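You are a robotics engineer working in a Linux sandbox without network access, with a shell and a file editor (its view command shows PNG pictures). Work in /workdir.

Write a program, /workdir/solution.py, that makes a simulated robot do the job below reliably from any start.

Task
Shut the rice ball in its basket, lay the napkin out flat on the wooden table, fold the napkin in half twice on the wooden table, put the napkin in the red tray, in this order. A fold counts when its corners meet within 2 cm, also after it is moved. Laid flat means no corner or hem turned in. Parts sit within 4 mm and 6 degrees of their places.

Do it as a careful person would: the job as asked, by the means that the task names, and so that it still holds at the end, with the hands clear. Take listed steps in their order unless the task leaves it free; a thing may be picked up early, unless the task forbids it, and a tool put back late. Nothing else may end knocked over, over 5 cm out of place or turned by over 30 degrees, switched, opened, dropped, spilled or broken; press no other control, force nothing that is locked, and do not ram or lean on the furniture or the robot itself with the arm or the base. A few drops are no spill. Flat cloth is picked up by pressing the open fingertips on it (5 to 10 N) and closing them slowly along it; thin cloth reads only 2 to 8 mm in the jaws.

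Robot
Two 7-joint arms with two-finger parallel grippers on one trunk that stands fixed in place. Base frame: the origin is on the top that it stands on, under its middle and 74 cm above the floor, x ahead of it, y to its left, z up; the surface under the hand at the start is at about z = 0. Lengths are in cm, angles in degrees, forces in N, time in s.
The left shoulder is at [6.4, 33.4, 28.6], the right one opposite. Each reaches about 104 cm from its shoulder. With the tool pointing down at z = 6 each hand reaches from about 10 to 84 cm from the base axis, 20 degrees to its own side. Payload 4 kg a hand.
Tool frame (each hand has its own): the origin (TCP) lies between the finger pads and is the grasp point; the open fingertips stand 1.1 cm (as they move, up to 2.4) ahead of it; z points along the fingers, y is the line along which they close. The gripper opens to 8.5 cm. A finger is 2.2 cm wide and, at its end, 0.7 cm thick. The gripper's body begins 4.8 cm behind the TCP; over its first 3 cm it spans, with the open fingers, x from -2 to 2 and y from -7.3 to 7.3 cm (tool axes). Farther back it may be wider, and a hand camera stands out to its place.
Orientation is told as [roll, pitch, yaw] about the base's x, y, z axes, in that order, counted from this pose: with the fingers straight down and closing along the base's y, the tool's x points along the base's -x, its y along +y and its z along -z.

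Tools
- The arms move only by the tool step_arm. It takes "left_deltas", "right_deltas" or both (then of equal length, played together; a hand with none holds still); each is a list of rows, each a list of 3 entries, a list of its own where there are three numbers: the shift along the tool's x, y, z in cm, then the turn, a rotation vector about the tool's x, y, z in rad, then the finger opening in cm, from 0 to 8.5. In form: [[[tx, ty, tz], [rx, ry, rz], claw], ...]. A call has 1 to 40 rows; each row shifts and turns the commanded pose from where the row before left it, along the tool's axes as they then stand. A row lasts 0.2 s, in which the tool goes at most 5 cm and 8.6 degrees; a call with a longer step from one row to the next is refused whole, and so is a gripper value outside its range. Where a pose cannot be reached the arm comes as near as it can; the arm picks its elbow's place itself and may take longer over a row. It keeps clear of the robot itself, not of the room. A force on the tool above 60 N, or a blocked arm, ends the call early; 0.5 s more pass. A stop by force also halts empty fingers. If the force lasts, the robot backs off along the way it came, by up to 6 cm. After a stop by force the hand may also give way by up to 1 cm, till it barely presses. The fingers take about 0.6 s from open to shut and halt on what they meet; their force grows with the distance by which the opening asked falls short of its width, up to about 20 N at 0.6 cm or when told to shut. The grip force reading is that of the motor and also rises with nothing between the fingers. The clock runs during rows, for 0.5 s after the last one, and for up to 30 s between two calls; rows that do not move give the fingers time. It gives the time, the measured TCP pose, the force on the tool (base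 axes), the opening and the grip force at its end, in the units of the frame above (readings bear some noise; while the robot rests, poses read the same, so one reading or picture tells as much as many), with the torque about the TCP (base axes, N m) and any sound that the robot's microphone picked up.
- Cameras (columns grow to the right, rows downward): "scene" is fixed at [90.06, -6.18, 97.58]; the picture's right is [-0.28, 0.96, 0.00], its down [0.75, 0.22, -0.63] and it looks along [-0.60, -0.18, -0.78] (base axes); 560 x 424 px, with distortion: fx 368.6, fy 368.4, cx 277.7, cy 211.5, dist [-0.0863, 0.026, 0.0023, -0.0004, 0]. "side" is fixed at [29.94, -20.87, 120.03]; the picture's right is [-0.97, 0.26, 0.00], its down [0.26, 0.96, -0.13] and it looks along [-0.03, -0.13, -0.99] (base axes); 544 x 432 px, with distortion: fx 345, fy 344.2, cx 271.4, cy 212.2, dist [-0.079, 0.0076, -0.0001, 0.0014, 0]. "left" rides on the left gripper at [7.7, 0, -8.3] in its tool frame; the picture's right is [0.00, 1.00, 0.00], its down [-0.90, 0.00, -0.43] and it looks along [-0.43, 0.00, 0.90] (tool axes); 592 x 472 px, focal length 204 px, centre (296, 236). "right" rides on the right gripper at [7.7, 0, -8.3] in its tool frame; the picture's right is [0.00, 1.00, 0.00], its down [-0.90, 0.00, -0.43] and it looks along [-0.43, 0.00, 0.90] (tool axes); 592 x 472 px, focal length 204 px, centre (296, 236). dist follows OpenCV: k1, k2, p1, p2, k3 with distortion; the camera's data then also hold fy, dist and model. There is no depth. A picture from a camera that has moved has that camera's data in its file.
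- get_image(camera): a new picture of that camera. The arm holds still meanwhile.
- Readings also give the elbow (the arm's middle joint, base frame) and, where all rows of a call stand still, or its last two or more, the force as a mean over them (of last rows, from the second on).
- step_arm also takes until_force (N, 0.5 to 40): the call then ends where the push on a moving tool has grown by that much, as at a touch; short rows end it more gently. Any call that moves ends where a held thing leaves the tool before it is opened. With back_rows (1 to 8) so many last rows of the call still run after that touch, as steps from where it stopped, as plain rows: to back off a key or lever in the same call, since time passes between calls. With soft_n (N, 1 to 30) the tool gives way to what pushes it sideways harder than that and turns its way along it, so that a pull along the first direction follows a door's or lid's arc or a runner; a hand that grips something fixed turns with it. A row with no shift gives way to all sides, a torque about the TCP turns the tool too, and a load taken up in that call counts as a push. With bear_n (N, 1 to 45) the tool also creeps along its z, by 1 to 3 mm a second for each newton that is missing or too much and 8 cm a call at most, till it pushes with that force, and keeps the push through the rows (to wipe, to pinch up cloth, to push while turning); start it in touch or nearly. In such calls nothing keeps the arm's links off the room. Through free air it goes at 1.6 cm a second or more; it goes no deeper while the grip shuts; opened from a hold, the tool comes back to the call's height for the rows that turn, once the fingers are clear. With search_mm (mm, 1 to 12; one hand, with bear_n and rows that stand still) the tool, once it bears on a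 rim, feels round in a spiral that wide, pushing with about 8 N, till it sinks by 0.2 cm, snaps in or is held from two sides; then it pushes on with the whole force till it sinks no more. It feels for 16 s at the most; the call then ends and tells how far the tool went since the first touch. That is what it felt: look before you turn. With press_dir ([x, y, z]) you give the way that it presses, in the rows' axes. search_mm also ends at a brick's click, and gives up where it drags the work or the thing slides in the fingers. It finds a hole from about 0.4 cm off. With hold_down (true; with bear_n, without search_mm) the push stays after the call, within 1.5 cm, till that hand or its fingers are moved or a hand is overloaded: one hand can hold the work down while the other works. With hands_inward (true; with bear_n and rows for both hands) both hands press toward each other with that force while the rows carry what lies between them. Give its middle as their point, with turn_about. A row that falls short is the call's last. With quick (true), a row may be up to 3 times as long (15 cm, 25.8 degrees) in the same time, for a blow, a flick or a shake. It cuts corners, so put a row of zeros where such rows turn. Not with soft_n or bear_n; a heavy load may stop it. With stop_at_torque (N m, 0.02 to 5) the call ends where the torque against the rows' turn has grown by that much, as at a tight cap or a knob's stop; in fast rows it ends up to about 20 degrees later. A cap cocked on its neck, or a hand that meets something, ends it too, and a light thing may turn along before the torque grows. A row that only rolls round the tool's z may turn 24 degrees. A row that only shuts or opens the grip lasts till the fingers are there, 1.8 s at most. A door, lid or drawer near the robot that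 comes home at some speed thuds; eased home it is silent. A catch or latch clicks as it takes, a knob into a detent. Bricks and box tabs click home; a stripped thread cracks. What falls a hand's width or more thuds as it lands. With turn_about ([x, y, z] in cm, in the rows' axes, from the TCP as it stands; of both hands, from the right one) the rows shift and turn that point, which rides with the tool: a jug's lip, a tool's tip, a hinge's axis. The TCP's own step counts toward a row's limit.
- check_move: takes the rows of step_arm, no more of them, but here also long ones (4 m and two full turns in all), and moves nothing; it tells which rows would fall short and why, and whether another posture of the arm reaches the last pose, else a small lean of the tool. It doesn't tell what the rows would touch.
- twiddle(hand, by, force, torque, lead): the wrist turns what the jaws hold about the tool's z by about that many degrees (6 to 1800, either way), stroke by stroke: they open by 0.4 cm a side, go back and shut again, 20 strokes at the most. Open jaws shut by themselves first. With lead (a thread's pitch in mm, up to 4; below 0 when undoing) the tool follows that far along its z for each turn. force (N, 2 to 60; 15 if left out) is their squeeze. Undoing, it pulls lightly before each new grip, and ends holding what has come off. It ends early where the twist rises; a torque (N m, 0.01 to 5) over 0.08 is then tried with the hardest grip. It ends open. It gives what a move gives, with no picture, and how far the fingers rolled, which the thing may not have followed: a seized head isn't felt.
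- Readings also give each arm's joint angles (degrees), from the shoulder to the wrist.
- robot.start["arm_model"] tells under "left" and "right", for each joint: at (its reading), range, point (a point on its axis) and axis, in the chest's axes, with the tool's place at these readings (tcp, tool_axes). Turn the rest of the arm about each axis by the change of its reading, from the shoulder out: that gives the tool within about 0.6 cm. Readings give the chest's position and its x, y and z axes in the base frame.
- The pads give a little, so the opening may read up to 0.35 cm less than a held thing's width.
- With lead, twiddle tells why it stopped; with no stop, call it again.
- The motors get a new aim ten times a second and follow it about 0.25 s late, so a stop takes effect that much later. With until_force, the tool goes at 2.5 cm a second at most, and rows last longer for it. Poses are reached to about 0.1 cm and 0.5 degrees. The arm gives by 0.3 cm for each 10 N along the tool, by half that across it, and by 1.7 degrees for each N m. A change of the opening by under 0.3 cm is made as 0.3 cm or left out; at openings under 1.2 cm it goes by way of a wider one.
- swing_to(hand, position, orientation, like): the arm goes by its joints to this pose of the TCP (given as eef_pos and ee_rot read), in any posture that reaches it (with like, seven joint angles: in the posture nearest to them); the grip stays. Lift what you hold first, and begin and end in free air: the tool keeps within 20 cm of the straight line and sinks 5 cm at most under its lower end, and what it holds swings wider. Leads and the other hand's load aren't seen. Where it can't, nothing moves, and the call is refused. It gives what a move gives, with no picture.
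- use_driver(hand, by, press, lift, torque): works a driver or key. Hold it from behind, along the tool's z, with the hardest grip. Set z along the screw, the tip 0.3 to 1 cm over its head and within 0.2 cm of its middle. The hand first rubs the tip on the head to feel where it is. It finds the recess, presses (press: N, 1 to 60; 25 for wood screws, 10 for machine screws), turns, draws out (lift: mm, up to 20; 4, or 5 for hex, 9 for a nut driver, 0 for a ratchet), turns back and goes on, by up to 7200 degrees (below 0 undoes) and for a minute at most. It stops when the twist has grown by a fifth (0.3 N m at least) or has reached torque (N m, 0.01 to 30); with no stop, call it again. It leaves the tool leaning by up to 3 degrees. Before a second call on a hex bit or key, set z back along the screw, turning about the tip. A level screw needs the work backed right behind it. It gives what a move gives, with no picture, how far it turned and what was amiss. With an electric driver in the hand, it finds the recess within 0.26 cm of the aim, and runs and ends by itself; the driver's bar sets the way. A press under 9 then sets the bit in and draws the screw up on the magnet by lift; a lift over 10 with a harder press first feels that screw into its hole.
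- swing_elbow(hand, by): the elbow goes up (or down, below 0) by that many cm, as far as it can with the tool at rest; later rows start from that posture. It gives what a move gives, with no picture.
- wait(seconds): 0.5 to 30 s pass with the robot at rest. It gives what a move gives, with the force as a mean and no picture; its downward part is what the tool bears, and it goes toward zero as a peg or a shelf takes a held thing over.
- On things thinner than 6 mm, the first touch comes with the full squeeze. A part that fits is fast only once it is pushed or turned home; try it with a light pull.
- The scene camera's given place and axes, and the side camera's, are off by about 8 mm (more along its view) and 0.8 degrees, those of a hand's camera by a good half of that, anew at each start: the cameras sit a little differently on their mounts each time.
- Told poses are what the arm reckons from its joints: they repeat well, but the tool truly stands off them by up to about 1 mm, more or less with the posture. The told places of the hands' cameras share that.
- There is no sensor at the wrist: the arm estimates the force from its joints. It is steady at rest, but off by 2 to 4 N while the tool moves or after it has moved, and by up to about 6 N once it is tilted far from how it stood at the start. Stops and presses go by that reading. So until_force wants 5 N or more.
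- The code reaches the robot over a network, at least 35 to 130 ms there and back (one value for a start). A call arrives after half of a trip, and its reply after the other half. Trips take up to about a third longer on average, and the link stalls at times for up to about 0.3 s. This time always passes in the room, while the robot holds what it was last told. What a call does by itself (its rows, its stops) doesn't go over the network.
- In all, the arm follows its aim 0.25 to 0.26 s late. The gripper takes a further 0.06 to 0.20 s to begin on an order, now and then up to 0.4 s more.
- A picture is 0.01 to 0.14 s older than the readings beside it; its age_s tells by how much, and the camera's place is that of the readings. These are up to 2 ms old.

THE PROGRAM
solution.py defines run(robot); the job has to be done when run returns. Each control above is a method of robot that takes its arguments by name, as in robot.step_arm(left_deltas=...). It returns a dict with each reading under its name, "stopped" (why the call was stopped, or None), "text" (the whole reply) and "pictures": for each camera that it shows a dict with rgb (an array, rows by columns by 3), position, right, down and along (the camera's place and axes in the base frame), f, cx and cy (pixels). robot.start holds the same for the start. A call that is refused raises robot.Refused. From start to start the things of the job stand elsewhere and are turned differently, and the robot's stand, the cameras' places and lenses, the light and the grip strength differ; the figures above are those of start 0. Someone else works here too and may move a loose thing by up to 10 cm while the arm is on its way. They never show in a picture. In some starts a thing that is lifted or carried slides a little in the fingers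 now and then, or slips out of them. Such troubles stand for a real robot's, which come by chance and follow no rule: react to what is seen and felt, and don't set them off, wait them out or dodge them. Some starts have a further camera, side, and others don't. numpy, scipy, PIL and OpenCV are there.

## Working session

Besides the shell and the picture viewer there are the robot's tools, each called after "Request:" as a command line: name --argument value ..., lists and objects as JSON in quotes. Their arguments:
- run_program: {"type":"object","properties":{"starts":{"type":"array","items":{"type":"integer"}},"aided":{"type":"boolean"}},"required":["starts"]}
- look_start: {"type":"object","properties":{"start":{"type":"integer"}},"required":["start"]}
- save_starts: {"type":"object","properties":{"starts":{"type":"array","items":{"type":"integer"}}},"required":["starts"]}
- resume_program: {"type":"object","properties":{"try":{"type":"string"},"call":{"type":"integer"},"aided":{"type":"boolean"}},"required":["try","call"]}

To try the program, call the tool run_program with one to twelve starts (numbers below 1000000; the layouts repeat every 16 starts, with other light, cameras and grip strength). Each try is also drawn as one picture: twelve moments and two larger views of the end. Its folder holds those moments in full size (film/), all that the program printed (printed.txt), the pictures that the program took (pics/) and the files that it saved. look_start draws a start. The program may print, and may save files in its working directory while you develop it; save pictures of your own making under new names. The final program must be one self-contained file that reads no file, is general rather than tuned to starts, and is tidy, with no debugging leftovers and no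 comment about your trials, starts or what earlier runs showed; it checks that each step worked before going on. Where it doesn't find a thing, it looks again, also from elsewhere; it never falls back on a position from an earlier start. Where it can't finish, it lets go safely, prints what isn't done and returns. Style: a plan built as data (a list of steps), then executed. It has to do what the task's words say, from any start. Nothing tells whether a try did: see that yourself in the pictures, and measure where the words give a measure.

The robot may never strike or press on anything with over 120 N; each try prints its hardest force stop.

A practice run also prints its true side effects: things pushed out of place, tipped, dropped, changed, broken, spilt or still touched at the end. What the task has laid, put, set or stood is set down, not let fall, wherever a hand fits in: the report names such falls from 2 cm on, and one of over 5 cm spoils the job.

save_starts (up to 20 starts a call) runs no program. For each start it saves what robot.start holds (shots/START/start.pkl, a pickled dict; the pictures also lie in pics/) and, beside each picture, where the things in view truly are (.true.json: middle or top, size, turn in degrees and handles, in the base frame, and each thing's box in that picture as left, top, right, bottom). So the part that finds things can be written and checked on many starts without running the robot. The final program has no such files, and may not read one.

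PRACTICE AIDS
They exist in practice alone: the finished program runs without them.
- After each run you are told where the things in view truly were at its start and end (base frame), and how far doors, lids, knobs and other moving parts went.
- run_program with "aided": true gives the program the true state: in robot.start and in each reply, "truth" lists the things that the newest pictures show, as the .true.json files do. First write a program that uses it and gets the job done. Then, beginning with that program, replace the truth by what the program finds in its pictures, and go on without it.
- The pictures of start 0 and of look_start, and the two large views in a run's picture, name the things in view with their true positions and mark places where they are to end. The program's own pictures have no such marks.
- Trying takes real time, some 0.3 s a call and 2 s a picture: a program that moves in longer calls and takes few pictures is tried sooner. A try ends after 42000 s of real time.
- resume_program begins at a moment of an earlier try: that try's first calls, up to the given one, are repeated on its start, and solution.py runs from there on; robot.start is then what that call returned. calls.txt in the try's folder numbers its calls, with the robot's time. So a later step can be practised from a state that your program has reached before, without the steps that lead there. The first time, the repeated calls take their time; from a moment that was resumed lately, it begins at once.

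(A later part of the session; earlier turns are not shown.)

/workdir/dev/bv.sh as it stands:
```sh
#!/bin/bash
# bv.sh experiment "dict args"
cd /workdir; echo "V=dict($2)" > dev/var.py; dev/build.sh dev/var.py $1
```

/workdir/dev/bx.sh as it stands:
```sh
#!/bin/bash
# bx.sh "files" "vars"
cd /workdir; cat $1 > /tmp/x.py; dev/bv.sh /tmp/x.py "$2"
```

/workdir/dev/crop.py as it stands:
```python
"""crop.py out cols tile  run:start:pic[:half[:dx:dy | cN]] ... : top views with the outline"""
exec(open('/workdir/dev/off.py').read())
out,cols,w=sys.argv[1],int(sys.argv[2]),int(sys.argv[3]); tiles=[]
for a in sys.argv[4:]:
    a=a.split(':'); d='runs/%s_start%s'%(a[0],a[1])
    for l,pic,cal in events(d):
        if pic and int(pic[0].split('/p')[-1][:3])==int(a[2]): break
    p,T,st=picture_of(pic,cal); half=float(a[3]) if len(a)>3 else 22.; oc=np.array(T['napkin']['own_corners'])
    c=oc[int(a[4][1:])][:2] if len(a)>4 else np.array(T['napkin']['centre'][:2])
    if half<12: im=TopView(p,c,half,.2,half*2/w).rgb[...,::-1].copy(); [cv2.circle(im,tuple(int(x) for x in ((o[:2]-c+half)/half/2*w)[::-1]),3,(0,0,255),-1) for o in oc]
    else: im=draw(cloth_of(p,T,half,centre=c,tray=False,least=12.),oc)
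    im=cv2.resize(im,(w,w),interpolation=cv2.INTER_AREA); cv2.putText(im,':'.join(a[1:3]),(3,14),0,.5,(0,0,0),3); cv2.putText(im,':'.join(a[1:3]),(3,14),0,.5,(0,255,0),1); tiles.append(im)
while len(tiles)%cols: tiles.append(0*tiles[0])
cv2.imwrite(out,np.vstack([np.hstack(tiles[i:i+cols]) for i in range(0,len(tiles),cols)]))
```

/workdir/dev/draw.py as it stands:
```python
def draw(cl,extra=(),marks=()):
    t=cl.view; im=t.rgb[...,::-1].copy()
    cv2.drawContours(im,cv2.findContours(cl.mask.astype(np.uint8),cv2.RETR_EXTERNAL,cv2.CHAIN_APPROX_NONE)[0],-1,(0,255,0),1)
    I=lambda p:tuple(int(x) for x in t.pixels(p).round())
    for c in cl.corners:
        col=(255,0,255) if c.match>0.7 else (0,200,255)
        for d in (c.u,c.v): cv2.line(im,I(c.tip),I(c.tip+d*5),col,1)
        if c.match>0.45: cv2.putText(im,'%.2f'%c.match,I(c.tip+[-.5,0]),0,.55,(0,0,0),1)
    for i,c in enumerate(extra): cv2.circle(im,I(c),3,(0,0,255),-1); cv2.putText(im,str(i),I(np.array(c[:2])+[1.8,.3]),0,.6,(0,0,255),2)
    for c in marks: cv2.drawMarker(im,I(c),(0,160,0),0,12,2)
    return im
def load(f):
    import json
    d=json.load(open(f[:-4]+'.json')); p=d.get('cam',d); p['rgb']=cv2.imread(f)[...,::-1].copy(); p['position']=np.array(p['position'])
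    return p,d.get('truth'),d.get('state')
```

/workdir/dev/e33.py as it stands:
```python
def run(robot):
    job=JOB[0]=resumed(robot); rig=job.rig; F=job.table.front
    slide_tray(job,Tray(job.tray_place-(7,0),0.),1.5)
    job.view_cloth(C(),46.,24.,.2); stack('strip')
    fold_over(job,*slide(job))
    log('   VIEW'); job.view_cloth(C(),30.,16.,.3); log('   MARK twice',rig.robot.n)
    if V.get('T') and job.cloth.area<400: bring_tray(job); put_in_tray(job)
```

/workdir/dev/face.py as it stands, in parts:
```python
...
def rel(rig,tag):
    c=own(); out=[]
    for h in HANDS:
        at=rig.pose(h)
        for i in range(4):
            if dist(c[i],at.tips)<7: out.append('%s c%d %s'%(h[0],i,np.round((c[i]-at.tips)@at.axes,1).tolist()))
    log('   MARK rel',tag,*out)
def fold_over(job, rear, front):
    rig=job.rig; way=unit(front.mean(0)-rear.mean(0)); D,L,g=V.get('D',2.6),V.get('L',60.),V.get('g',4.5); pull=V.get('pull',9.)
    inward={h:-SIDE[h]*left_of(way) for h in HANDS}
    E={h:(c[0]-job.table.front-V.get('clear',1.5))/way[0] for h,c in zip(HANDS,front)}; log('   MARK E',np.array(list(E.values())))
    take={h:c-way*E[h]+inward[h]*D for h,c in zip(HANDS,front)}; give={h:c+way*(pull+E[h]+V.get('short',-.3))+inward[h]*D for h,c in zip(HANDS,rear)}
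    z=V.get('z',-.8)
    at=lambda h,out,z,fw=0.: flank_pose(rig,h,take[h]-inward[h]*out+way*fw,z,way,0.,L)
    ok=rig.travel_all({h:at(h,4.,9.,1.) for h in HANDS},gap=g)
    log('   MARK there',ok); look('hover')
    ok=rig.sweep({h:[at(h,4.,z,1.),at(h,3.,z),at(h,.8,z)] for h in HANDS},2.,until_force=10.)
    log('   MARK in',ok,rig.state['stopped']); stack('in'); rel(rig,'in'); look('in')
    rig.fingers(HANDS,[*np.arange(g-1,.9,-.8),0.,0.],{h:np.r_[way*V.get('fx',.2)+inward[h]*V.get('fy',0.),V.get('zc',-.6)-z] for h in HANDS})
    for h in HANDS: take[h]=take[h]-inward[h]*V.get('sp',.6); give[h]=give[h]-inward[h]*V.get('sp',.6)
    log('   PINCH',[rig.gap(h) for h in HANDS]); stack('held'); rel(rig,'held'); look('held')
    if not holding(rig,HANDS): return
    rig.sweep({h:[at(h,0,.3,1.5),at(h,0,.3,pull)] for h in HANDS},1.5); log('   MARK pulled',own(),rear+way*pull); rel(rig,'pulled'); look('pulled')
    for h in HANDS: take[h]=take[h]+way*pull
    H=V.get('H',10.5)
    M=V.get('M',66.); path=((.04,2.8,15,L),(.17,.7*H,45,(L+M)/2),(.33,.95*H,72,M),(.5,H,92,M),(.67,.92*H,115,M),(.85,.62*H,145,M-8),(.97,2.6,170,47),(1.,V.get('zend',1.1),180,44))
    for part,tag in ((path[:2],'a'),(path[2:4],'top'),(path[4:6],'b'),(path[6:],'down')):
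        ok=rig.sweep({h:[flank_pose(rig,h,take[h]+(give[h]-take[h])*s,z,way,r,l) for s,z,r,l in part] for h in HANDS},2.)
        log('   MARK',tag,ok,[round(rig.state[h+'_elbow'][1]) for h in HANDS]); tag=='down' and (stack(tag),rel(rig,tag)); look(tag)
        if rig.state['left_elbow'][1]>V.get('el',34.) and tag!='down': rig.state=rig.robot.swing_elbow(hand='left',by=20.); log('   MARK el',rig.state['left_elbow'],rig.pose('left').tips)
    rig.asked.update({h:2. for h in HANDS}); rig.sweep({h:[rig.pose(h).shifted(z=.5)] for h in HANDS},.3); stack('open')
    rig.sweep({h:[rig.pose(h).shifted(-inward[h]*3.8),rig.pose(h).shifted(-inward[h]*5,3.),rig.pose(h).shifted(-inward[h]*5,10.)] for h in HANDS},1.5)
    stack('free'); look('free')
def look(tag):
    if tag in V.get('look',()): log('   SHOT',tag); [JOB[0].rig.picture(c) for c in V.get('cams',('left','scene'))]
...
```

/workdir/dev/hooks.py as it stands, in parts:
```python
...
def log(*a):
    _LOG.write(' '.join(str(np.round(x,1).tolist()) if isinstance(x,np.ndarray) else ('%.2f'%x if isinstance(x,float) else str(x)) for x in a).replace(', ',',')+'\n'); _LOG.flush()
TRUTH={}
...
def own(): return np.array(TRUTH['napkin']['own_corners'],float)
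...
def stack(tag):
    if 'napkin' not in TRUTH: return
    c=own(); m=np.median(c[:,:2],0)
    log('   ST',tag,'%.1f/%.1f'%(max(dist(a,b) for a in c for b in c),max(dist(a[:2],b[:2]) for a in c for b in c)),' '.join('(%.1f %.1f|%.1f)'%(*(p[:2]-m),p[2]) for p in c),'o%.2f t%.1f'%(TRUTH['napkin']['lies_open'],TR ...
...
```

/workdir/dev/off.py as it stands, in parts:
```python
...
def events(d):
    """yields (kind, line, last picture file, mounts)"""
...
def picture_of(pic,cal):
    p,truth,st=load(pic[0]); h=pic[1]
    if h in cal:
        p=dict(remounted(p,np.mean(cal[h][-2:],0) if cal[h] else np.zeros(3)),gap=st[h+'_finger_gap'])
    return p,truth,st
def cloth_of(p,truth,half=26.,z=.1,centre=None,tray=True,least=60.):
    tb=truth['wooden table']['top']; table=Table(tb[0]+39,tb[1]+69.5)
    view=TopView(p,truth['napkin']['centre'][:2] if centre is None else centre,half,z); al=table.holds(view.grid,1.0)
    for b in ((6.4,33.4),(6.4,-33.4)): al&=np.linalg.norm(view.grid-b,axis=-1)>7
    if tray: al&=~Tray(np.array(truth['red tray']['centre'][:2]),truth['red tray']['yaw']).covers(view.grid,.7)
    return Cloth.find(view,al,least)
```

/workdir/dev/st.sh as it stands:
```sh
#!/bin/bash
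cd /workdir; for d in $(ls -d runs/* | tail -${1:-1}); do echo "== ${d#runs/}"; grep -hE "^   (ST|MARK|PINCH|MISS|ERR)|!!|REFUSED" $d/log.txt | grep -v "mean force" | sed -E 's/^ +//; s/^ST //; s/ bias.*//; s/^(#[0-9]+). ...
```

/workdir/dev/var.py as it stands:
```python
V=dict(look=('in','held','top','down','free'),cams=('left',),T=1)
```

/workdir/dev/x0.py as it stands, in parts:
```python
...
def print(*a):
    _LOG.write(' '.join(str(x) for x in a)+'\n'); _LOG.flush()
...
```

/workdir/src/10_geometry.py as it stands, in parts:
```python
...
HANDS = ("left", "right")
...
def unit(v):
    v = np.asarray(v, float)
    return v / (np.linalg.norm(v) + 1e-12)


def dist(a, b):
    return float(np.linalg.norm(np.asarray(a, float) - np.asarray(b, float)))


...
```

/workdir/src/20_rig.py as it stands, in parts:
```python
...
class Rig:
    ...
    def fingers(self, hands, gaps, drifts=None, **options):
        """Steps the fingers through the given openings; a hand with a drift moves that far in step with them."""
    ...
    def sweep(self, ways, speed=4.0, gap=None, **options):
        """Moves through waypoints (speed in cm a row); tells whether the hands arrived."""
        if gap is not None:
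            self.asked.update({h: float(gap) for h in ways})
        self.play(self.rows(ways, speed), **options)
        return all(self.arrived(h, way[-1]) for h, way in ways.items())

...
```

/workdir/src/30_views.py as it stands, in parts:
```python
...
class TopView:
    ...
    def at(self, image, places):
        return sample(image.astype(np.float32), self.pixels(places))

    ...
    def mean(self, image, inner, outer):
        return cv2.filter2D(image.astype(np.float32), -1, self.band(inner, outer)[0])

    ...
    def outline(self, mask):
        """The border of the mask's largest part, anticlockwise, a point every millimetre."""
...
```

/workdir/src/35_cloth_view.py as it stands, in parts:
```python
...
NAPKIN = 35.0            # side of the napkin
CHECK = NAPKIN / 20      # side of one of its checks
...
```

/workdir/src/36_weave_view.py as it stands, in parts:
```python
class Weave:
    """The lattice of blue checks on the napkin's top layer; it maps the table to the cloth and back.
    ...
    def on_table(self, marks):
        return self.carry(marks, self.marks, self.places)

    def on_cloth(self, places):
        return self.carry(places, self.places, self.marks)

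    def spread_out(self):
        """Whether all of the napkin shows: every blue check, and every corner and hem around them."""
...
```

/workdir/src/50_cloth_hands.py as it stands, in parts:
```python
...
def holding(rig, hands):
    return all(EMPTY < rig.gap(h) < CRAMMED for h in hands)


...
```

```bash
cd /workdir
python3 - <<'E'
s=open('dev/face.py').read()
a=s.index("    rig.fingers(HANDS,[*np.arange(g-1"); b=s.index("    for h in HANDS: take[h]=take[h]-inward")
s=s[:a]+"""    log('   MARK abs',own())
    gaps=[*np.arange(g-.8,.9,-.8),0.]
    for gp in gaps:
        share=(rig.asked['left']-gp)/g
        rig.fingers(HANDS,[gp],{h:share*np.r_[way*V.get('fx',.2)+inward[h]*V.get('fy',0.),V.get('zc',-.6)-z] for h in HANDS}); log('   MARK abs',float(gp),own(),TRUTH['napkin']['top_z']); look('c')
"""+s[b:]
s=s.replace("    rig.sweep({h:[at(h,0,.3,1.5)","    if pull: rig.sweep({h:[at(h,0,.3,1.5)").replace("V.get('pull',9.)","V.get('pull',0.)")
s=s.replace("tag=='down' and (stack(tag),rel(rig,tag)); look(tag)","tag=='down' and (stack(tag),rel(rig,tag)); log('   MARK abs',own()); look(tag)")
s=s.replace("    stack('free');","    log('   MARK abs',own()); stack('free');")
s=s.replace("    if not holding(rig,HANDS): return","    if not holding(rig,HANDS) or V.get('stop'): return")
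open('dev/face.py','w').write(s)
E
dev/bx.sh "dev/face.py dev/e33.py" "look=('in','c'),cams=('left','right')"
```

```text
(no output)
```

Request:
resume_program --try "058_start135" --call 206 --aided true

```text
start 135: the program ran to its end; ended at 487 s after 55 calls; force stops 0; side effects: rice tray was pushed out of place; picture: runs/066_start135/film.png
truly, at the start (base frame, cm): rice basket middle [46.9, -50.3, 4.0], turned -159.0 degrees; sticky rice ball middle [43.5, -64.8, 3.2], turned -84.0 degrees; woven lid middle [37.5, -82.7, 3.6], turned 156.0 degrees; napkin middle [11.8, -75.6, 1.5], its own corners [[15.7, -74.7, 0.1], [19.6, -83.1, 0.9], [7.6, -87.1, 0.1], [5.1, -62.4, 0.1]], 31% lying open; wooden table top [16.5, -22.5, 0.0], turned -90.0 degrees; rice tray top [33.0, 5.8, 0.4], turned 71.0 degrees; red tray middle [33.0, 5.8, 1.0], turned 71.0 degrees; rice board middle [44.2, -73.2, 0.5], turned 76.0 degrees
truly, at the end (base frame, cm): rice basket middle [47.0, -50.3, 4.0], turned -159.0 degrees; woven lid middle [47.0, -50.3, 7.6], turned 156.0 degrees; napkin middle [32.0, -4.2, 0.4], its own corners [[23.8, 3.9, 0.1], [23.9, 4.2, 0.1], [23.1, 3.8, 0.4], [23.8, 4.3, 0.8]], 25% lying open; wooden table top [16.5, -22.5, 0.0], turned -90.0 degrees; rice tray top [32.8, 27.5, 0.4], turned 90.0 degrees; red tray middle [32.8, 27.5, 1.0], turned 90.0 degrees
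```

```bash
cd /workdir; dev/st.sh | tail -n +4; cat > dev/zs.py <<'E'
"""zs.py out cols x0 y0 x1 y1 scale: crops of the hand pictures after SHOT lines in the last try, camera by camera"""
import sys,glob,re,cv2,numpy as np
d=sorted(glob.glob('/workdir/runs/*'))[-1]; L=open(d+'/log.txt').read().split('\n'); T=[]; on=False
x0,y0,x1,y1=map(int,sys.argv[3:7]); k=float(sys.argv[7])
for l in L:
    m=re.match(r'#(\d+) pic (\w+)',l)
    if m and on: T.append((m[2],cv2.resize(cv2.imread('%s/p%03d_%s.png'%(d,int(m[1]),m[2]))[y0:y1,x0:x1],None,fx=k,fy=k,interpolation=cv2.INTER_CUBIC)))
    elif not m: on=l.startswith('   SHOT')
T=[t for _,t in sorted(T,key=lambda t:t[0])]; c=int(sys.argv[2])
while len(T)%c: T.append(0*T[0])
cv2.imwrite(sys.argv[1],np.vstack([np.hstack(T[i:i+c]) for i in range(0,len(T),c)]))
E
python3 dev/zs.py v/a.png 6 206 110 386 340 1.5
```

```text
slid 35.3/35.3 (-17.3 -0.6|0.1) (-17.3 -0.1|0.1) (18.0 0.2|-0.6) (17.3 0.2|-0.3) o0.51 t0.9
MARK ends [[23.6,3.6],[23.2,-14.0]] [[58.6,3.9],[58.6,-13.7]] [[23.4,3.4,0.1],[23.4,3.9,0.1],[58.7,4.2,-0.6],[58.0,4.2,-0.3]]
MARK E [0.7,0.7]
MARK there True
MARK in True None
in 35.3/35.3 (-17.3 -0.6|0.1) (-17.3 -0.1|0.1) (18.0 0.2|-0.6) (17.3 0.2|-0.3) o0.51 t0.9
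MARK rel in l c2 [-0.4,0.9,-2.1] l c3 [0.3,0.6,-2.1]
MARK abs [[23.4,3.4,0.1],[23.4,3.9,0.1],[58.7,4.2,-0.6],[58.0,4.2,-0.3]]
MARK abs 3.70 [[23.4,3.4,0.1],[23.4,3.9,0.1],[58.7,4.2,-0.6],[58.0,4.2,-0.3]] 0.90
MARK abs 2.90 [[23.4,3.4,0.1],[23.4,3.9,0.1],[58.6,4.2,-0.8],[58.0,4.2,-0.5]] 0.80
MARK abs 2.10 [[23.4,3.4,0.1],[23.4,3.9,0.1],[58.6,4.0,-0.7],[58.1,4.3,-0.6]] 0.80
MARK abs 1.30 [[23.6,3.5,0.1],[23.7,3.9,0.1],[58.6,3.6,0.1],[58.1,4.0,0.0]] 1.60
MARK abs 0.00 [[23.9,3.6,0.1],[23.9,4.0,0.1],[58.7,3.4,0.2],[58.3,4.0,0.6]] 1.50
PINCH [0.22,0.15]
held 34.8/34.8 (-17.2 -0.2|0.1) (-17.2 0.2|0.1) (17.6 -0.4|0.2) (17.2 0.2|0.6) o0.49 t1.5
MARK rel held l c2 [-0.4,0.1,-1.7] l c3 [0.1,-0.0,-2.4]
MARK a True [37,-44]
MARK abs [[23.9,3.6,0.1],[23.9,4.0,0.1],[52.6,3.1,8.3],[52.2,3.9,8.3]]
#45 left hand out of reach,approached as far as the arm can: row 1
MARK el [41.9,31.8,50.59] [52.1,1.8,7.3]
MARK top True [35,-52]
MARK abs [[23.8,3.6,0.1],[23.9,4.0,0.1],[40.9,3.1,11.7],[40.9,4.0,11.4]]
#47 left hand out of reach,approached as far as the arm can: row 1
MARK el [38.51,35.39,55.21] [40.9,1.8,10.5]
MARK b True [30,-61]
MARK abs [[23.8,3.6,0.1],[23.9,4.0,0.1],[28.8,3.0,7.7],[29.5,3.8,7.7]]
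MARK down True [21,-52]
down 3.1/1.3 (-0.1 0.1|0.1) (0.1 0.6|0.1) (-0.1 -0.6|2.3) (1.1 -0.1|2.9) o0.25 t2.9
MARK rel down l c0 [-0.8,-2.0,-0.6] l c1 [-0.9,-2.3,-0.9] l c2 [-0.6,0.0,-1.7] l c3 [0.3,-0.0,-2.6]
MARK abs [[23.7,3.5,0.1],[23.8,4.0,0.1],[23.7,2.8,2.3],[24.8,3.2,2.9]]
open 3.3/1.3 (-0.1 0.4|0.1) (0.0 0.7|0.1) (-0.5 -0.3|2.6) (0.8 -0.3|3.1) o0.25 t3.1
MARK abs [[23.8,3.9,0.1],[23.9,4.2,0.1],[23.1,3.8,0.4],[23.8,4.3,0.8]]
free 0.9/0.9 (0.0 -0.1|0.1) (0.1 0.2|0.1) (-0.7 -0.2|0.4) (0.0 0.2|0.8) o0.25 t2.0
MARK twice 55
```

View /workdir/v/a.png

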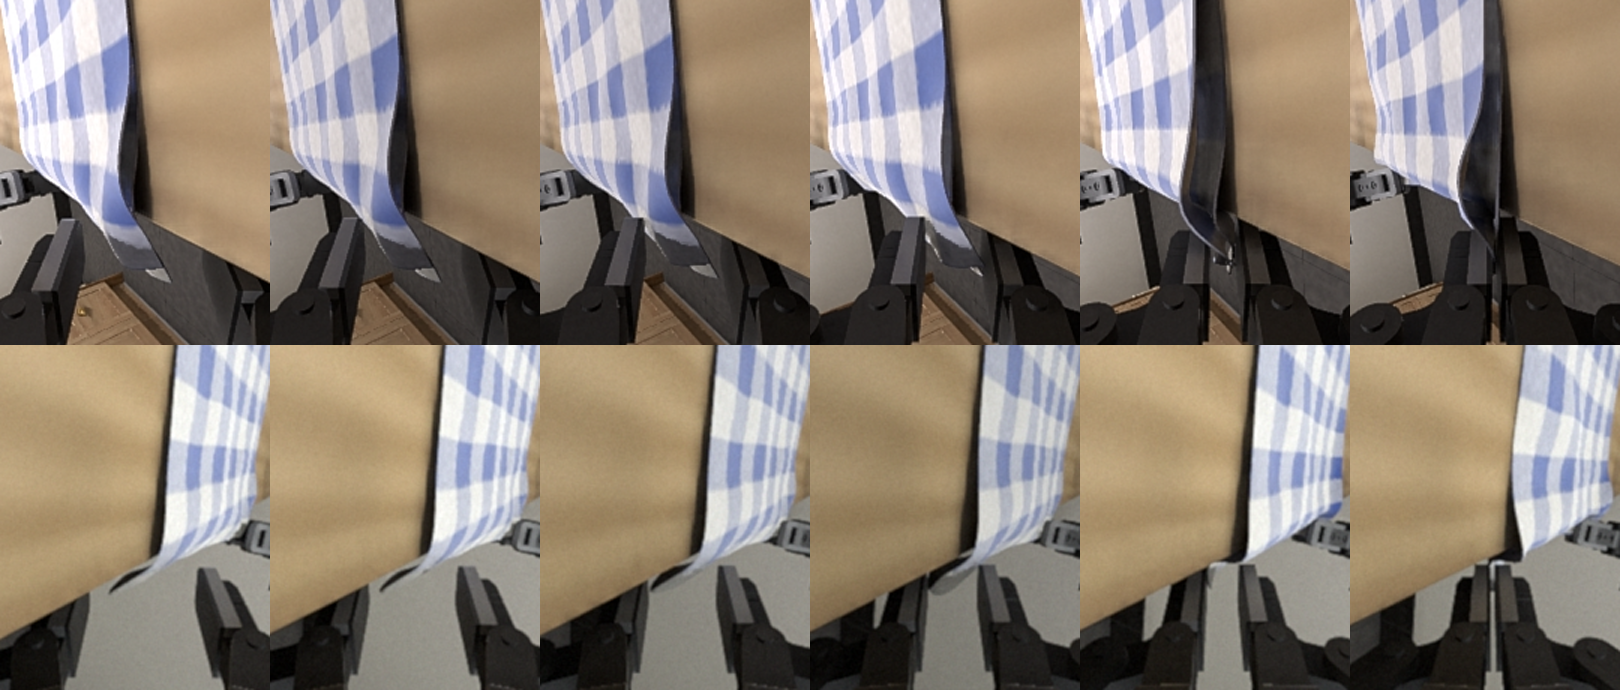

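```bash
cd /workdir
for s in 132 131 141 143 142; do echo "== $s"; python3 - runs/058_start$s <<'E'
import sys,re,json
import numpy as np
L=open(sys.argv[1]+'/log.txt').read().split('\n'); n=0; out=[]
for l in L:
    m=re.match(r'#(\d+)',l)
    if m: n=int(m[1])
    m=re.match(r'   NAP (\S+) (\[\[.*\]\]) ([\d.]+)',l)
    if m:
        c=np.array(json.loads(m.group(2))); o=float(m[3])
        if m[1]=='hung': out.append('\nH'+''.join(str(i) for i in range(4) if c[i,2]>25))
        if m[1] in('laid','stroked') and o>.8: out.append('%s#%d %.2f s%s x0=%.0f,%.0f'%(m[1][:4],n,o,[round(float(np.linalg.norm(c[i,:2]-c[(i+1)%4,:2])),1) for i in range(4)],c[0,0],c[0,1]))
    if l.startswith('STEP lay_out True'): break
print(' '.join(out).replace(', ',' '))
E
done
```

```text
== 132

H1 
H12 
H23 laid#135 0.90 s[30.7 30.9 32.9 33.8] x0=53,-23 stro#144 0.96 s[30.3 31.9 35.3 34.9] x0=50,-23 stro#151 0.96 s[30.8 31.4 34.9 35.1] x0=53,-23 
H23 laid#167 0.91 s[31.0 31.3 34.7 34.4] x0=53,-24 stro#176 0.97 s[30.7 32.0 35.5 34.7] x0=51,-22 stro#183 0.96 s[31.0 31.4 35.2 35.1] x0=54,-22 
H23 laid#199 0.91 s[31.0 31.3 34.7 34.4] x0=53,-24 stro#208 0.96 s[30.7 32.1 35.1 34.7] x0=51,-23 stro#215 0.96 s[30.9 31.4 34.7 35.1] x0=54,-23 
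H23 laid#228 0.89 s[31.8 31.2 32.7 33.7] x0=52,-25 stro#237 0.97 s[31.5 31.6 34.8 34.5] x0=51,-23 stro#244 0.96 s[31.0 31.5 34.5 34.9] x0=54,-23
== 131

H1 
H12 laid#111 0.87 s[34.1 32.1 29.2 30.1] x0=20,8 stro#122 0.95 s[34.8 34.2 30.6 30.6] x0=17,8 stro#131 0.96 s[35.0 35.2 32.3 30.5] x0=19,8 
H12 laid#144 0.88 s[34.3 31.9 30.5 33.9] x0=20,9 stro#153 0.97 s[35.0 34.3 32.6 34.0] x0=17,9 stro#160 0.97 s[35.1 35.2 33.7 33.6] x0=20,9
== 141

H1 
H01 
H03 laid#126 0.92 s[33.3 35.7 35.2 33.3] x0=20,-24 stro#135 0.98 s[35.2 35.6 34.3 32.3] x0=18,-25 stro#142 0.99 s[35.3 35.6 34.4 32.7] x0=16,-26 
H02 
H023 
H01 laid#230 0.82 s[32.6 33.5 33.8 28.5] x0=53,10
== 143

H0 
H01 
H12 
H01 
H12 laid#164 0.83 s[27.7 31.7 33.0 35.0] x0=48,14 stro#173 0.92 s[29.5 32.0 34.6 34.7] x0=47,14 
H23 laid#189 0.92 s[32.3 32.0 33.0 33.3] x0=53,-24 stro#200 0.97 s[32.0 33.2 34.9 35.3] x0=51,-24 stro#207 0.98 s[32.7 32.9 34.6 35.3] x0=54,-24 
H03 laid#223 0.93 s[34.6 34.5 34.3 32.9] x0=20,-24 stro#232 0.98 s[34.8 34.1 33.9 32.8] x0=18,-25 stro#239 0.98 s[34.8 33.9 33.6 32.8] x0=15,-25
== 142

H01 
H12 
H23 
H01 
H03 laid#186 0.86 s[28.7 32.8 34.2 28.9] x0=20,7 stro#195 0.96 s[31.6 33.5 35.0 33.8] x0=17,10 stro#202 0.97 s[31.6 34.7 35.1 33.5] x0=19,9
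```

```bash
cd /workdir && cat dev/off.py; for s in 128 129 130 131 132 133 134 135 140 141 142 143; do grep -E "^#[0-9]+ pic|FLAT|TRUE" runs/058_start$s/log.txt | awk -v s=$s '/pic/{n=$1} /FLAT/{a=$3; m=$5; sp=$7; o=$8} /TRUE/{ if (o>0.9) print s, n, a, m, sp, o, $2, $3}'; done
```

```text
"""offline helpers: exec the built solution; iterate logged views"""
import re,glob,json,os,sys
os.chdir('/workdir')
import subprocess
_src=''.join(open(f).read() for f in sorted(glob.glob('src/*.py')))
_src='\n'.join(l for l in _src.split('\n') if not l.rstrip().endswith('#DEV'))
exec(_src); exec(open('dev/draw.py').read())
def events(d):
    """yields (kind, line, last picture file, mounts)"""
    cal={'left':[],'right':[]}; pic=None
    for l in open(d+'/log.txt'):
        m=re.match(r'   CAL (\w+) (\[.*\])',l)
        if m: cal[m[1]].append(np.array(eval(m[2]))/10)
        m=re.match(r'#(\d+) pic (\w+)',l)
        if m: pic=(d+'/p%03d_%s.png'%(int(m[1]),m[2]),m[2])
        yield l,pic,cal
def picture_of(pic,cal):
    p,truth,st=load(pic[0]); h=pic[1]
    if h in cal:
        p=dict(remounted(p,np.mean(cal[h][-2:],0) if cal[h] else np.zeros(3)),gap=st[h+'_finger_gap'])
    return p,truth,st
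def cloth_of(p,truth,half=26.,z=.1,centre=None,tray=True,least=60.):
    tb=truth['wooden table']['top']; table=Table(tb[0]+39,tb[1]+69.5)
    view=TopView(p,truth['napkin']['centre'][:2] if centre is None else centre,half,z); al=table.holds(view.grid,1.0)
    for b in ((6.4,33.4),(6.4,-33.4)): al&=np.linalg.norm(view.grid-b,axis=-1)>7
    if tray: al&=~Tray(np.array(truth['red tray']['centre'][:2]),truth['red tray']['yaw']).covers(view.grid,.7)
    return Cloth.find(view,al,least)
128 #132 0.975 98 False 0.95 [33.5,34.0,35.5,34.5] [2.1,0.1,0.1,0.9]
128 #139 1.012 99 True 0.98 [35.1,34.8,35.2,34.9] [0.6,0.1,0.1,0.2]
129 #130 0.966 95 False 0.93 [35.0,34.0,30.2,33.8] [0.1,0.1,2.2,1.1]
129 #137 0.967 95 False 0.93 [34.8,33.7,30.8,34.3] [0.1,0.1,1.9,1.0]
129 #152 0.953 96 False 0.92 [34.3,32.3,32.7,34.3] [1.6,0.1,2.0,1.0]
129 #159 1.003 99 False 0.98 [34.6,34.5,34.5,34.6] [0.9,0.3,1.8,1.0]
129 #166 1.023 100 False 1.00 [35.3,35.1,34.7,34.3] [0.3,0.2,1.9,1.0]
129 #181 1.006 97 False 0.97 [33.5,34.5,34.2,34.6] [0.1,0.1,1.8,0.9]
129 #188 1.024 100 True 0.99 [35.0,34.7,34.5,35.1] [0.2,0.1,1.6,0.9]
130 #120 0.969 97 False 0.94 [34.6,33.0,33.6,34.9] [1.1,0.1,0.1,0.1]
130 #127 0.982 98 True 0.95 [34.0,34.1,34.7,34.8] [1.0,0.1,0.1,0.1]
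130 #137 0.992 99 True 0.96 [34.7,33.5,34.8,35.4] [1.0,0.1,0.1,0.1]
131 #117 0.963 99 False 0.93 [30.1,34.6,33.9,30.1] [1.0,0.1,0.1,0.1]
131 #124 0.976 99 False 0.95 [30.6,34.8,34.2,30.6] [0.9,0.1,0.1,0.1]
131 #133 0.987 99 False 0.96 [30.5,35.0,35.2,32.3] [0.8,0.1,0.1,0.1]
131 #148 0.982 97 False 0.94 [33.9,34.6,33.5,31.3] [0.9,0.1,0.1,0.1]
131 #155 1.000 99 False 0.97 [34.0,35.0,34.3,32.6] [0.8,0.1,0.1,0.1]
131 #162 1.005 100 False 0.97 [33.6,35.1,35.2,33.7] [0.9,0.1,0.1,0.1]
132 #139 0.949 96 False 0.93 [34.6,30.7,31.1,33.9] [0.1,0.1,1.8,0.2]
132 #146 0.988 99 False 0.96 [34.9,30.3,31.9,35.3] [0.1,0.1,0.9,0.2]
132 #156 0.987 99 False 0.96 [35.1,30.8,31.4,34.9] [0.1,0.1,0.9,0.2]
132 #171 0.980 97 False 0.95 [34.9,30.9,31.3,34.9] [0.1,0.1,1.6,0.1]
132 #178 0.992 99 False 0.97 [34.7,30.7,32.0,35.5] [0.1,0.1,0.7,0.1]
132 #188 0.992 99 False 0.96 [35.1,31.0,31.4,35.2] [0.1,0.1,0.9,0.1]
132 #203 0.985 97 False 0.96 [35.1,30.9,31.3,34.5] [0.1,0.1,1.7,0.9]
132 #210 0.995 99 False 0.96 [34.7,30.7,32.1,35.1] [0.1,0.1,0.8,0.9]
132 #217 0.995 99 False 0.96 [35.1,30.9,31.4,34.7] [0.1,0.1,1.0,0.9]
132 #232 0.972 97 False 0.95 [34.5,31.8,30.9,33.0] [0.1,0.2,1.7,2.3]
132 #239 0.996 98 False 0.97 [34.5,31.5,31.6,34.8] [0.1,0.2,0.8,1.3]
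132 #249 0.994 98 False 0.96 [34.9,31.0,31.5,34.5] [0.1,0.1,1.0,1.2]
133 #135 0.993 100 False 0.96 [35.0,34.5,33.0,35.0] [1.0,1.2,0.3,0.1]
133 #142 1.012 100 True 0.98 [35.3,35.1,33.8,35.5] [0.9,1.1,0.3,0.1]
134 #130 0.989 99 True 0.96 [34.5,33.7,35.6,35.1] [1.2,1.5,0.2,0.1]
134 #137 1.017 100 False 0.99 [35.2,34.4,35.4,35.5] [0.7,1.5,0.2,0.1]
135 #144 0.986 94 False 0.94 [32.6,35.1,35.4,34.9] [0.1,0.1,0.2,0.1]
135 #154 1.006 96 False 0.98 [32.7,34.7,35.4,35.6] [0.2,0.1,0.2,0.1]
135 #169 0.968 93 False 0.94 [32.2,34.6,31.6,33.7] [0.2,0.1,0.3,0.1]
135 #178 0.998 93 False 0.96 [34.8,34.9,32.5,34.7] [0.1,0.1,0.4,0.1]
135 #185 1.020 99 True 0.98 [34.9,34.9,35.6,35.3] [0.1,0.1,0.4,0.1]
140 #118 0.982 96 True 0.94 [33.8,34.0,33.5,34.5] [1.5,0.6,1.5,0.4]
140 #125 1.007 100 True 0.98 [34.7,34.9,34.5,34.8] [1.1,0.1,1.3,0.4]
141 #130 0.974 94 False 0.94 [30.1,34.7,35.7,34.4] [1.1,0.1,0.1,0.1]
141 #137 1.014 100 False 0.98 [32.3,35.2,35.6,34.3] [0.1,0.1,0.1,0.1]
141 #144 1.019 100 False 0.99 [32.7,35.3,35.6,34.4] [0.1,0.1,0.1,0.1]
142 #197 0.996 96 False 0.96 [33.8,31.6,33.5,35.0] [2.0,1.2,0.3,0.8]
142 #207 1.012 99 False 0.97 [33.5,31.6,34.7,35.1] [2.1,1.2,0.2,0.8]
143 #175 0.951 95 False 0.92 [34.7,29.5,32.0,34.6] [0.1,0.1,1.5,0.1]
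143 #195 0.976 99 False 0.94 [33.8,32.3,32.2,33.8] [0.1,0.1,1.6,0.1]
143 #202 1.006 100 False 0.97 [35.3,32.0,33.2,34.9] [0.1,0.1,1.6,0.1]
143 #209 1.013 100 False 0.98 [35.3,32.7,32.9,34.6] [0.1,0.1,1.6,0.1]
143 #227 0.990 98 False 0.96 [32.3,34.3,34.4,34.1] [0.1,0.1,1.5,0.1]
143 #234 1.012 99 False 0.98 [32.8,34.8,34.1,33.9] [0.1,0.1,1.5,0.1]
143 #241 1.014 99 False 0.98 [32.8,34.8,33.9,33.6] [0.1,0.1,1.5,0.1]
```

```bash
cd /workdir && cat > dev/t14.py <<'E'
exec(open('/workdir/dev/off.py').read())
for d in sorted(glob.glob('runs/%s_start*'%sys.argv[1])):
    for l,pic,cal in events(d):
        if l.startswith('   FLAT?') and float(l.split()[2])>.975:
            p,T,st=picture_of(pic,cal); cl=cloth_of(p,T); w=Weave(cl); oc=np.array(T['napkin']['own_corners'])
            low=w.marks.min(0)-CHECK/2
            seen=np.percentile(w.on_cloth(cl.outline[::3]),[10,90],axis=0).mean(0)
            mid=low+NAPKIN/2-CHECK*(seen<low+(NAPKIN-CHECK)/2)
            o=w.on_cloth(cl.outline)-mid
            tips=np.array([[1,1],[1,-1],[-1,-1],[-1,1]])*NAPKIN/2; tt=w.on_table(mid+tips)
            order=[np.linalg.norm(tt-c[:2],axis=1).argmin() for c in oc]
            short=np.array([NAPKIN/2**.5-(o@unit(t)).max() for t in tips])[order]
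            true=np.array([dist(tt[k],c[:2]) for k,c in zip(order,oc)])
            hem=(NAPKIN/2-abs(o).max(1))[abs(o).min(1)<15].max()
            f=lambda a:' '.join('%4.1f'%x for x in a)
            print(d[-3:],pic[0][-14:-10],len(w.marks),int(w.spread_out()),'short',f(short),'| true',f(true),'| z',f(oc[:,2]),'| hem %.1f'%hem,T['napkin']['lies_open'])
E
python3 dev/t14.py 058
```

```text
128 p139 99 1 short  0.1  0.6  0.1  0.7 | true  0.3  0.7  0.1  0.5 | z  0.6  0.1  0.1  0.2 | hem 0.4 0.98
129 p159 99 0 short  0.1  0.7  0.3  0.1 | true  0.8  1.2  1.4  0.5 | z  0.9  0.3  1.8  1.0 | hem 1.3 0.98
129 p166 100 0 short  0.0  0.6  0.3  0.2 | true  0.8  1.1  1.4  0.4 | z  0.3  0.2  1.9  1.0 | hem 0.8 1.0
129 p181 97 0 short  0.8  0.7  0.3  0.2 | true  0.7  0.8  1.4  1.1 | z  0.1  0.1  1.8  0.9 | hem 1.2 0.97
129 p188 100 0 short  0.1  0.8  0.1  0.2 | true  0.8  1.4  1.0  0.6 | z  0.2  0.1  1.6  0.9 | hem 0.7 0.99
130 p127 97 1 short  0.5  0.4 -0.0  0.2 | true  0.5  0.5  0.1  0.3 | z  1.0  0.1  0.1  0.1 | hem 0.3 0.95
130 p137 99 1 short  0.2  0.4 -0.0  0.2 | true  0.2  0.7  0.1  0.3 | z  1.0  0.1  0.1  0.1 | hem 0.2 0.96
131 p124 99 0 short -0.2  0.2  0.5  3.7 | true  0.2  0.3  0.4  6.8 | z  0.9  0.1  0.1  0.1 | hem 2.7 0.95
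131 p133 99 0 short -0.2  0.2  0.4  2.4 | true  0.2  0.3  0.5  5.1 | z  0.8  0.1  0.1  0.1 | hem 1.7 0.96
131 p148 97 0 short -0.2  0.6  0.8  1.2 | true  0.3  0.4  1.8  2.4 | z  0.9  0.1  0.1  0.1 | hem 0.7 0.94
131 p155 99 0 short -0.2  0.4  0.4  1.4 | true  0.3  0.3  0.4  2.6 | z  0.8  0.1  0.1  0.1 | hem 0.4 0.97
131 p162 100 0 short -0.1  0.3  0.4  1.1 | true  0.2  0.2  0.4  1.8 | z  0.9  0.1  0.1  0.1 | hem 0.2 0.97
132 p146 99 0 short  0.1  2.9  0.0  0.2 | true  0.3  6.1  0.2  0.6 | z  0.1  0.1  0.9  0.2 | hem 2.0 0.96
132 p156 99 0 short  0.1  3.1  0.2  0.2 | true  0.4  6.4  0.2  0.6 | z  0.1  0.1  0.9  0.2 | hem 2.3 0.96
132 p171 97 0 short  0.1  2.9 -0.2  0.4 | true  0.3  6.2  0.2  0.6 | z  0.1  0.1  1.6  0.1 | hem 2.0 0.95
132 p178 99 0 short  0.1  2.9  0.1  0.2 | true  0.3  6.1  0.1  0.5 | z  0.1  0.1  0.7  0.1 | hem 2.0 0.97
132 p188 99 0 short  0.2  3.0  0.1  0.2 | true  0.4  6.3  0.2  0.6 | z  0.1  0.1  0.9  0.1 | hem 2.2 0.96
132 p203 97 0 short  0.1  2.9 -0.1  0.3 | true  0.3  6.1  0.3  0.4 | z  0.1  0.1  1.7  0.9 | hem 2.0 0.96
132 p210 99 0 short  0.1  2.9 -0.0  0.1 | true  0.3  6.1  0.1  0.3 | z  0.1  0.1  0.8  0.9 | hem 2.0 0.96
132 p217 99 0 short  0.2  3.1  0.0  0.1 | true  0.4  6.4  0.2  0.4 | z  0.1  0.1  1.0  0.9 | hem 2.3 0.96
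132 p239 98 0 short  0.1  2.9  0.1  0.6 | true  0.3  5.8  0.3  0.5 | z  0.1  0.2  0.8  1.3 | hem 1.7 0.97
132 p249 98 0 short  0.1  3.1  0.1  0.6 | true  0.4  6.3  0.2  0.5 | z  0.1  0.1  1.0  1.2 | hem 2.3 0.96
133 p135 100 0 short -0.2  0.4  0.6  0.0 | true  0.5  0.7  0.5  0.6 | z  1.0  1.2  0.3  0.1 | hem 0.3 0.96
133 p142 100 1 short -0.1  0.3  0.4  0.1 | true  0.5  0.7  0.2  0.6 | z  0.9  1.1  0.3  0.1 | hem 0.2 0.98
134 p130 99 1 short  0.0  0.5  0.0  0.6 | true  0.5  1.3  0.4  0.8 | z  1.2  1.5  0.2  0.1 | hem 0.5 0.96
134 p137 100 1 short -0.1  0.5  0.1  0.6 | true  0.5  1.3  0.5  0.8 | z  0.7  1.5  0.2  0.1 | hem 0.6 0.99
135 p144 94 0 short  1.4  0.1  0.4  0.2 | true  3.0  0.3  0.4  0.1 | z  0.1  0.1  0.2  0.1 | hem 1.5 0.94
135 p154 96 0 short  1.1  0.1  0.3  0.2 | true  2.7  0.3  0.2  0.6 | z  0.2  0.1  0.2  0.1 | hem 1.2 0.98
135 p178 93 0 short  0.7  1.2  0.2  0.4 | true  0.6  3.0  0.2  0.3 | z  0.1  0.1  0.4  0.1 | hem 1.4 0.96
135 p185 99 1 short  0.6  0.0  0.2  0.4 | true  0.4  0.2  0.1  0.2 | z  0.1  0.1  0.4  0.1 | hem 0.2 0.98
140 p118 97 1 short  0.7  0.4  0.5  0.0 | true  1.5  1.2  0.9  0.7 | z  1.5  0.6  1.5  0.4 | hem 1.0 0.94
140 p125 100 1 short  0.0  0.3  0.4  0.1 | true  0.8  0.6  0.7  0.6 | z  1.1  0.1  1.3  0.4 | hem 0.4 0.98
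141 p137 100 0 short  0.2  0.2  0.2  1.4 | true  0.5  0.8  0.5  3.2 | z  0.1  0.1  0.1  0.1 | hem 0.7 0.98
141 p144 100 0 short  0.1  0.2  0.2  1.4 | true  0.5  0.9  0.5  3.2 | z  0.1  0.1  0.1  0.1 | hem 0.7 0.99
142 p197 97 0 short  0.7  1.0  0.3  0.1 | true  1.7  1.6  0.7  0.5 | z  2.0  1.2  0.3  0.8 | hem 0.7 0.96
142 p207 99 0 short  0.9  1.1  0.3  0.1 | true  1.9  2.0  0.7  0.4 | z  2.1  1.2  0.2  0.8 | hem 0.7 0.97
143 p195 100 0 short  0.2  1.5  1.1  0.9 | true  0.4  3.0  1.5  1.5 | z  0.1  0.1  1.6  0.1 | hem 1.3 0.94
143 p202 100 0 short  0.3  1.5  0.4  0.3 | true  0.4  2.9  0.8  0.2 | z  0.1  0.1  1.6  0.1 | hem 1.0 0.97
143 p209 100 0 short  0.3  1.5  0.6  0.3 | true  0.3  3.0  1.0  0.3 | z  0.1  0.1  1.6  0.1 | hem 0.9 0.98
143 p227 99 0 short  0.1  0.8  0.4  1.0 | true  0.1  1.0  1.0  2.4 | z  0.1  0.1  1.5  0.1 | hem 0.9 0.96
143 p234 99 0 short  0.0  0.9  0.5  1.5 | true  0.2  1.1  0.9  2.8 | z  0.1  0.1  1.5  0.1 | hem 1.1 0.98
143 p241 99 0 short  0.0  0.9  0.5  1.6 | true  0.1  1.0  0.9  3.0 | z  0.1  0.1  1.5  0.1 | hem 1.0 0.98
```

```bash
cd /workdir && sed -n '/STEP lay_out False/,/#138/p' runs/058_start141/log.txt | grep -E "CORNER|PINCH|NAP|TIGHT|pic|#12[4-9]" | cut -c1-190 | head -32; python3 dev/crop.py v/a.png 6 270 058:141:113:5:c3 058:141:130:5:c3 058:141:137:5:c3 058:143:209:5:c3 058:143:227:5:c3 058:143:234:5:c3 058:132:139:7:c1 058:131:117:7:c3 058:131:148:5:c3 058:135:178:5:c1 058:143:195:5:c1 058:142:207:5:c0
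```

```text
#117 pic left
   NAP v09 [[52.7,-21.9,0.1],[52.3,8.5,2.0],[26.4,14.0,0.1],[18.4,-20.8,0.1]] 0.81 top 3.60
   CORNER left [18.8,-20.4] [-3.2,-1.0]
#118 pic right
   NAP v10 [[52.7,-21.9,0.1],[52.3,8.5,2.0],[26.4,14.0,0.1],[18.4,-20.8,0.1]] 0.81 top 3.60
   CORNER right [53.3,-21.4] [-5.3,-6.1]
   PINCH [0.16,0.16] bias [0.7,1.9]
   NAP pinched [[50.7,-21.6,2.1],[52.8,8.0,1.9],[25.9,13.7,0.1],[21.2,-19.9,0.1]] 0.76 top 3.60
#124 t=237.2 step_ L [58.8,6.9,38.0] [0,0,135] g0.16/28 F[0,1,-1] el[33,22,59] j7=16 R [58.9,-20.9,37.9] [0,0,-135] g0.16/28 F[0,-3,0] el[28,-24,63] j7=40 
   NAP hung [[58.5,-21.4,37.6],[60.1,-24.6,4.8],[59.3,9.7,3.1],[58.7,7.0,35.7]] 0.17 top 38.30
#125 t=239.6 step_ L [58.6,9.3,37.9] [0,0,135] g0.16/28 F[0,-3,0] el[32,24,61] j7=18 R [59.0,-23.3,38.0] [0,0,-135] g0.16/28 F[0,3,1] el[28,-26,64] j7=42 
   TIGHT to 32.58 most 33.20 None [0.16,0.16]
#126 t=244.2 step_ L [19.2,8.8,3.0] [0,0,136] g0.16/28 F[2,-4,0] el[19,15,65] j7=-32 R [20.4,-24.0,3.0] [-13,-12,-133] g0.16/27 F[-2,5,0] el[27,-24,64] j7=49 
   NAP laid [[19.9,-24.5,2.9],[53.2,-25.8,0.1],[54.4,9.9,0.1],[19.2,8.8,0.7]] 0.92 top 3.30
#127 t=246.6 step_ L [19.2,8.6,3.1] [1,1,136] g5.04/0 F[0,0,-1] el[18,16,65] j7=-32 R [20.4,-24.0,3.0] [-13,-12,-133] g5.00/0 F[-2,0,1] el[27,-24,64] j7=49 
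#128 t=248.2 step_ L [19.0,9.0,12.0] [0,0,136] g5.04/0 F[-1,0,0] el[14,25,69] j7=-25 R [20.4,-24.2,12.0] [-13,-13,-133] g5.00/0 F[-2,-1,0] el[16,-28,69] j7=37 
#129 t=250.6 step_ L [37.0,27.0,24.0] [0,0,136] g5.04/0 F[1,2,-2] el[10,33,70] j7=33 R [35.7,-14.3,37.4] [0,3,-90] g5.00/0 F[1,-2,-1] el[9,-32,71] j7=61 
#130 pic right
   NAP v11 [[18.6,-23.4,1.1],[53.2,-25.8,0.1],[54.4,9.9,0.1],[20.1,6.7,0.1]] 0.94 top 2.10
   NAP stroked [[17.5,-25.3,0.1],[52.7,-24.5,0.1],[51.7,11.1,0.1],[17.6,7.0,0.1]] 0.98 top 1.10
#137 pic right
   NAP v12 [[17.5,-25.3,0.1],[52.7,-24.5,0.1],[51.7,11.1,0.1],[17.6,7.0,0.1]] 0.98 top 1.10
   PINCH [0.2] bias [2.6]
   NAP pinched [[16.8,-25.1,0.1],[51.7,-21.2,0.1],[49.3,10.8,0.1],[14.7,7.5,0.1]] 0.94 top 1.70
   NAP hang [[46.0,-0.3,1.1],[47.3,10.3,17.7],[49.8,6.1,35.1],[47.3,4.3,10.6]] 0.11 top 43.10
#154 pic left
   NAP v14 [[39.0,-5.5,0.1],[25.3,-19.3,0.4],[35.0,-33.7,7.2],[27.6,-13.3,1.4]] 0.32 top 14.40
#156 pic left
   NAP v15 [[39.0,-5.5,0.1],[25.3,-19.3,0.4],[35.0,-33.7,7.2],[27.6,-13.3,1.4]] 0.32 top 14.40
   CORNER left [39.3,-5.8] [0.9,-0.3]
   PINCH [0.28] bias [-0.6]
   NAP pinched [[38.5,-8.2,0.3],[25.2,-19.9,0.4],[35.0,-34.7,6.6],[27.6,-14.0,1.4]] 0.31 top 14.40
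```

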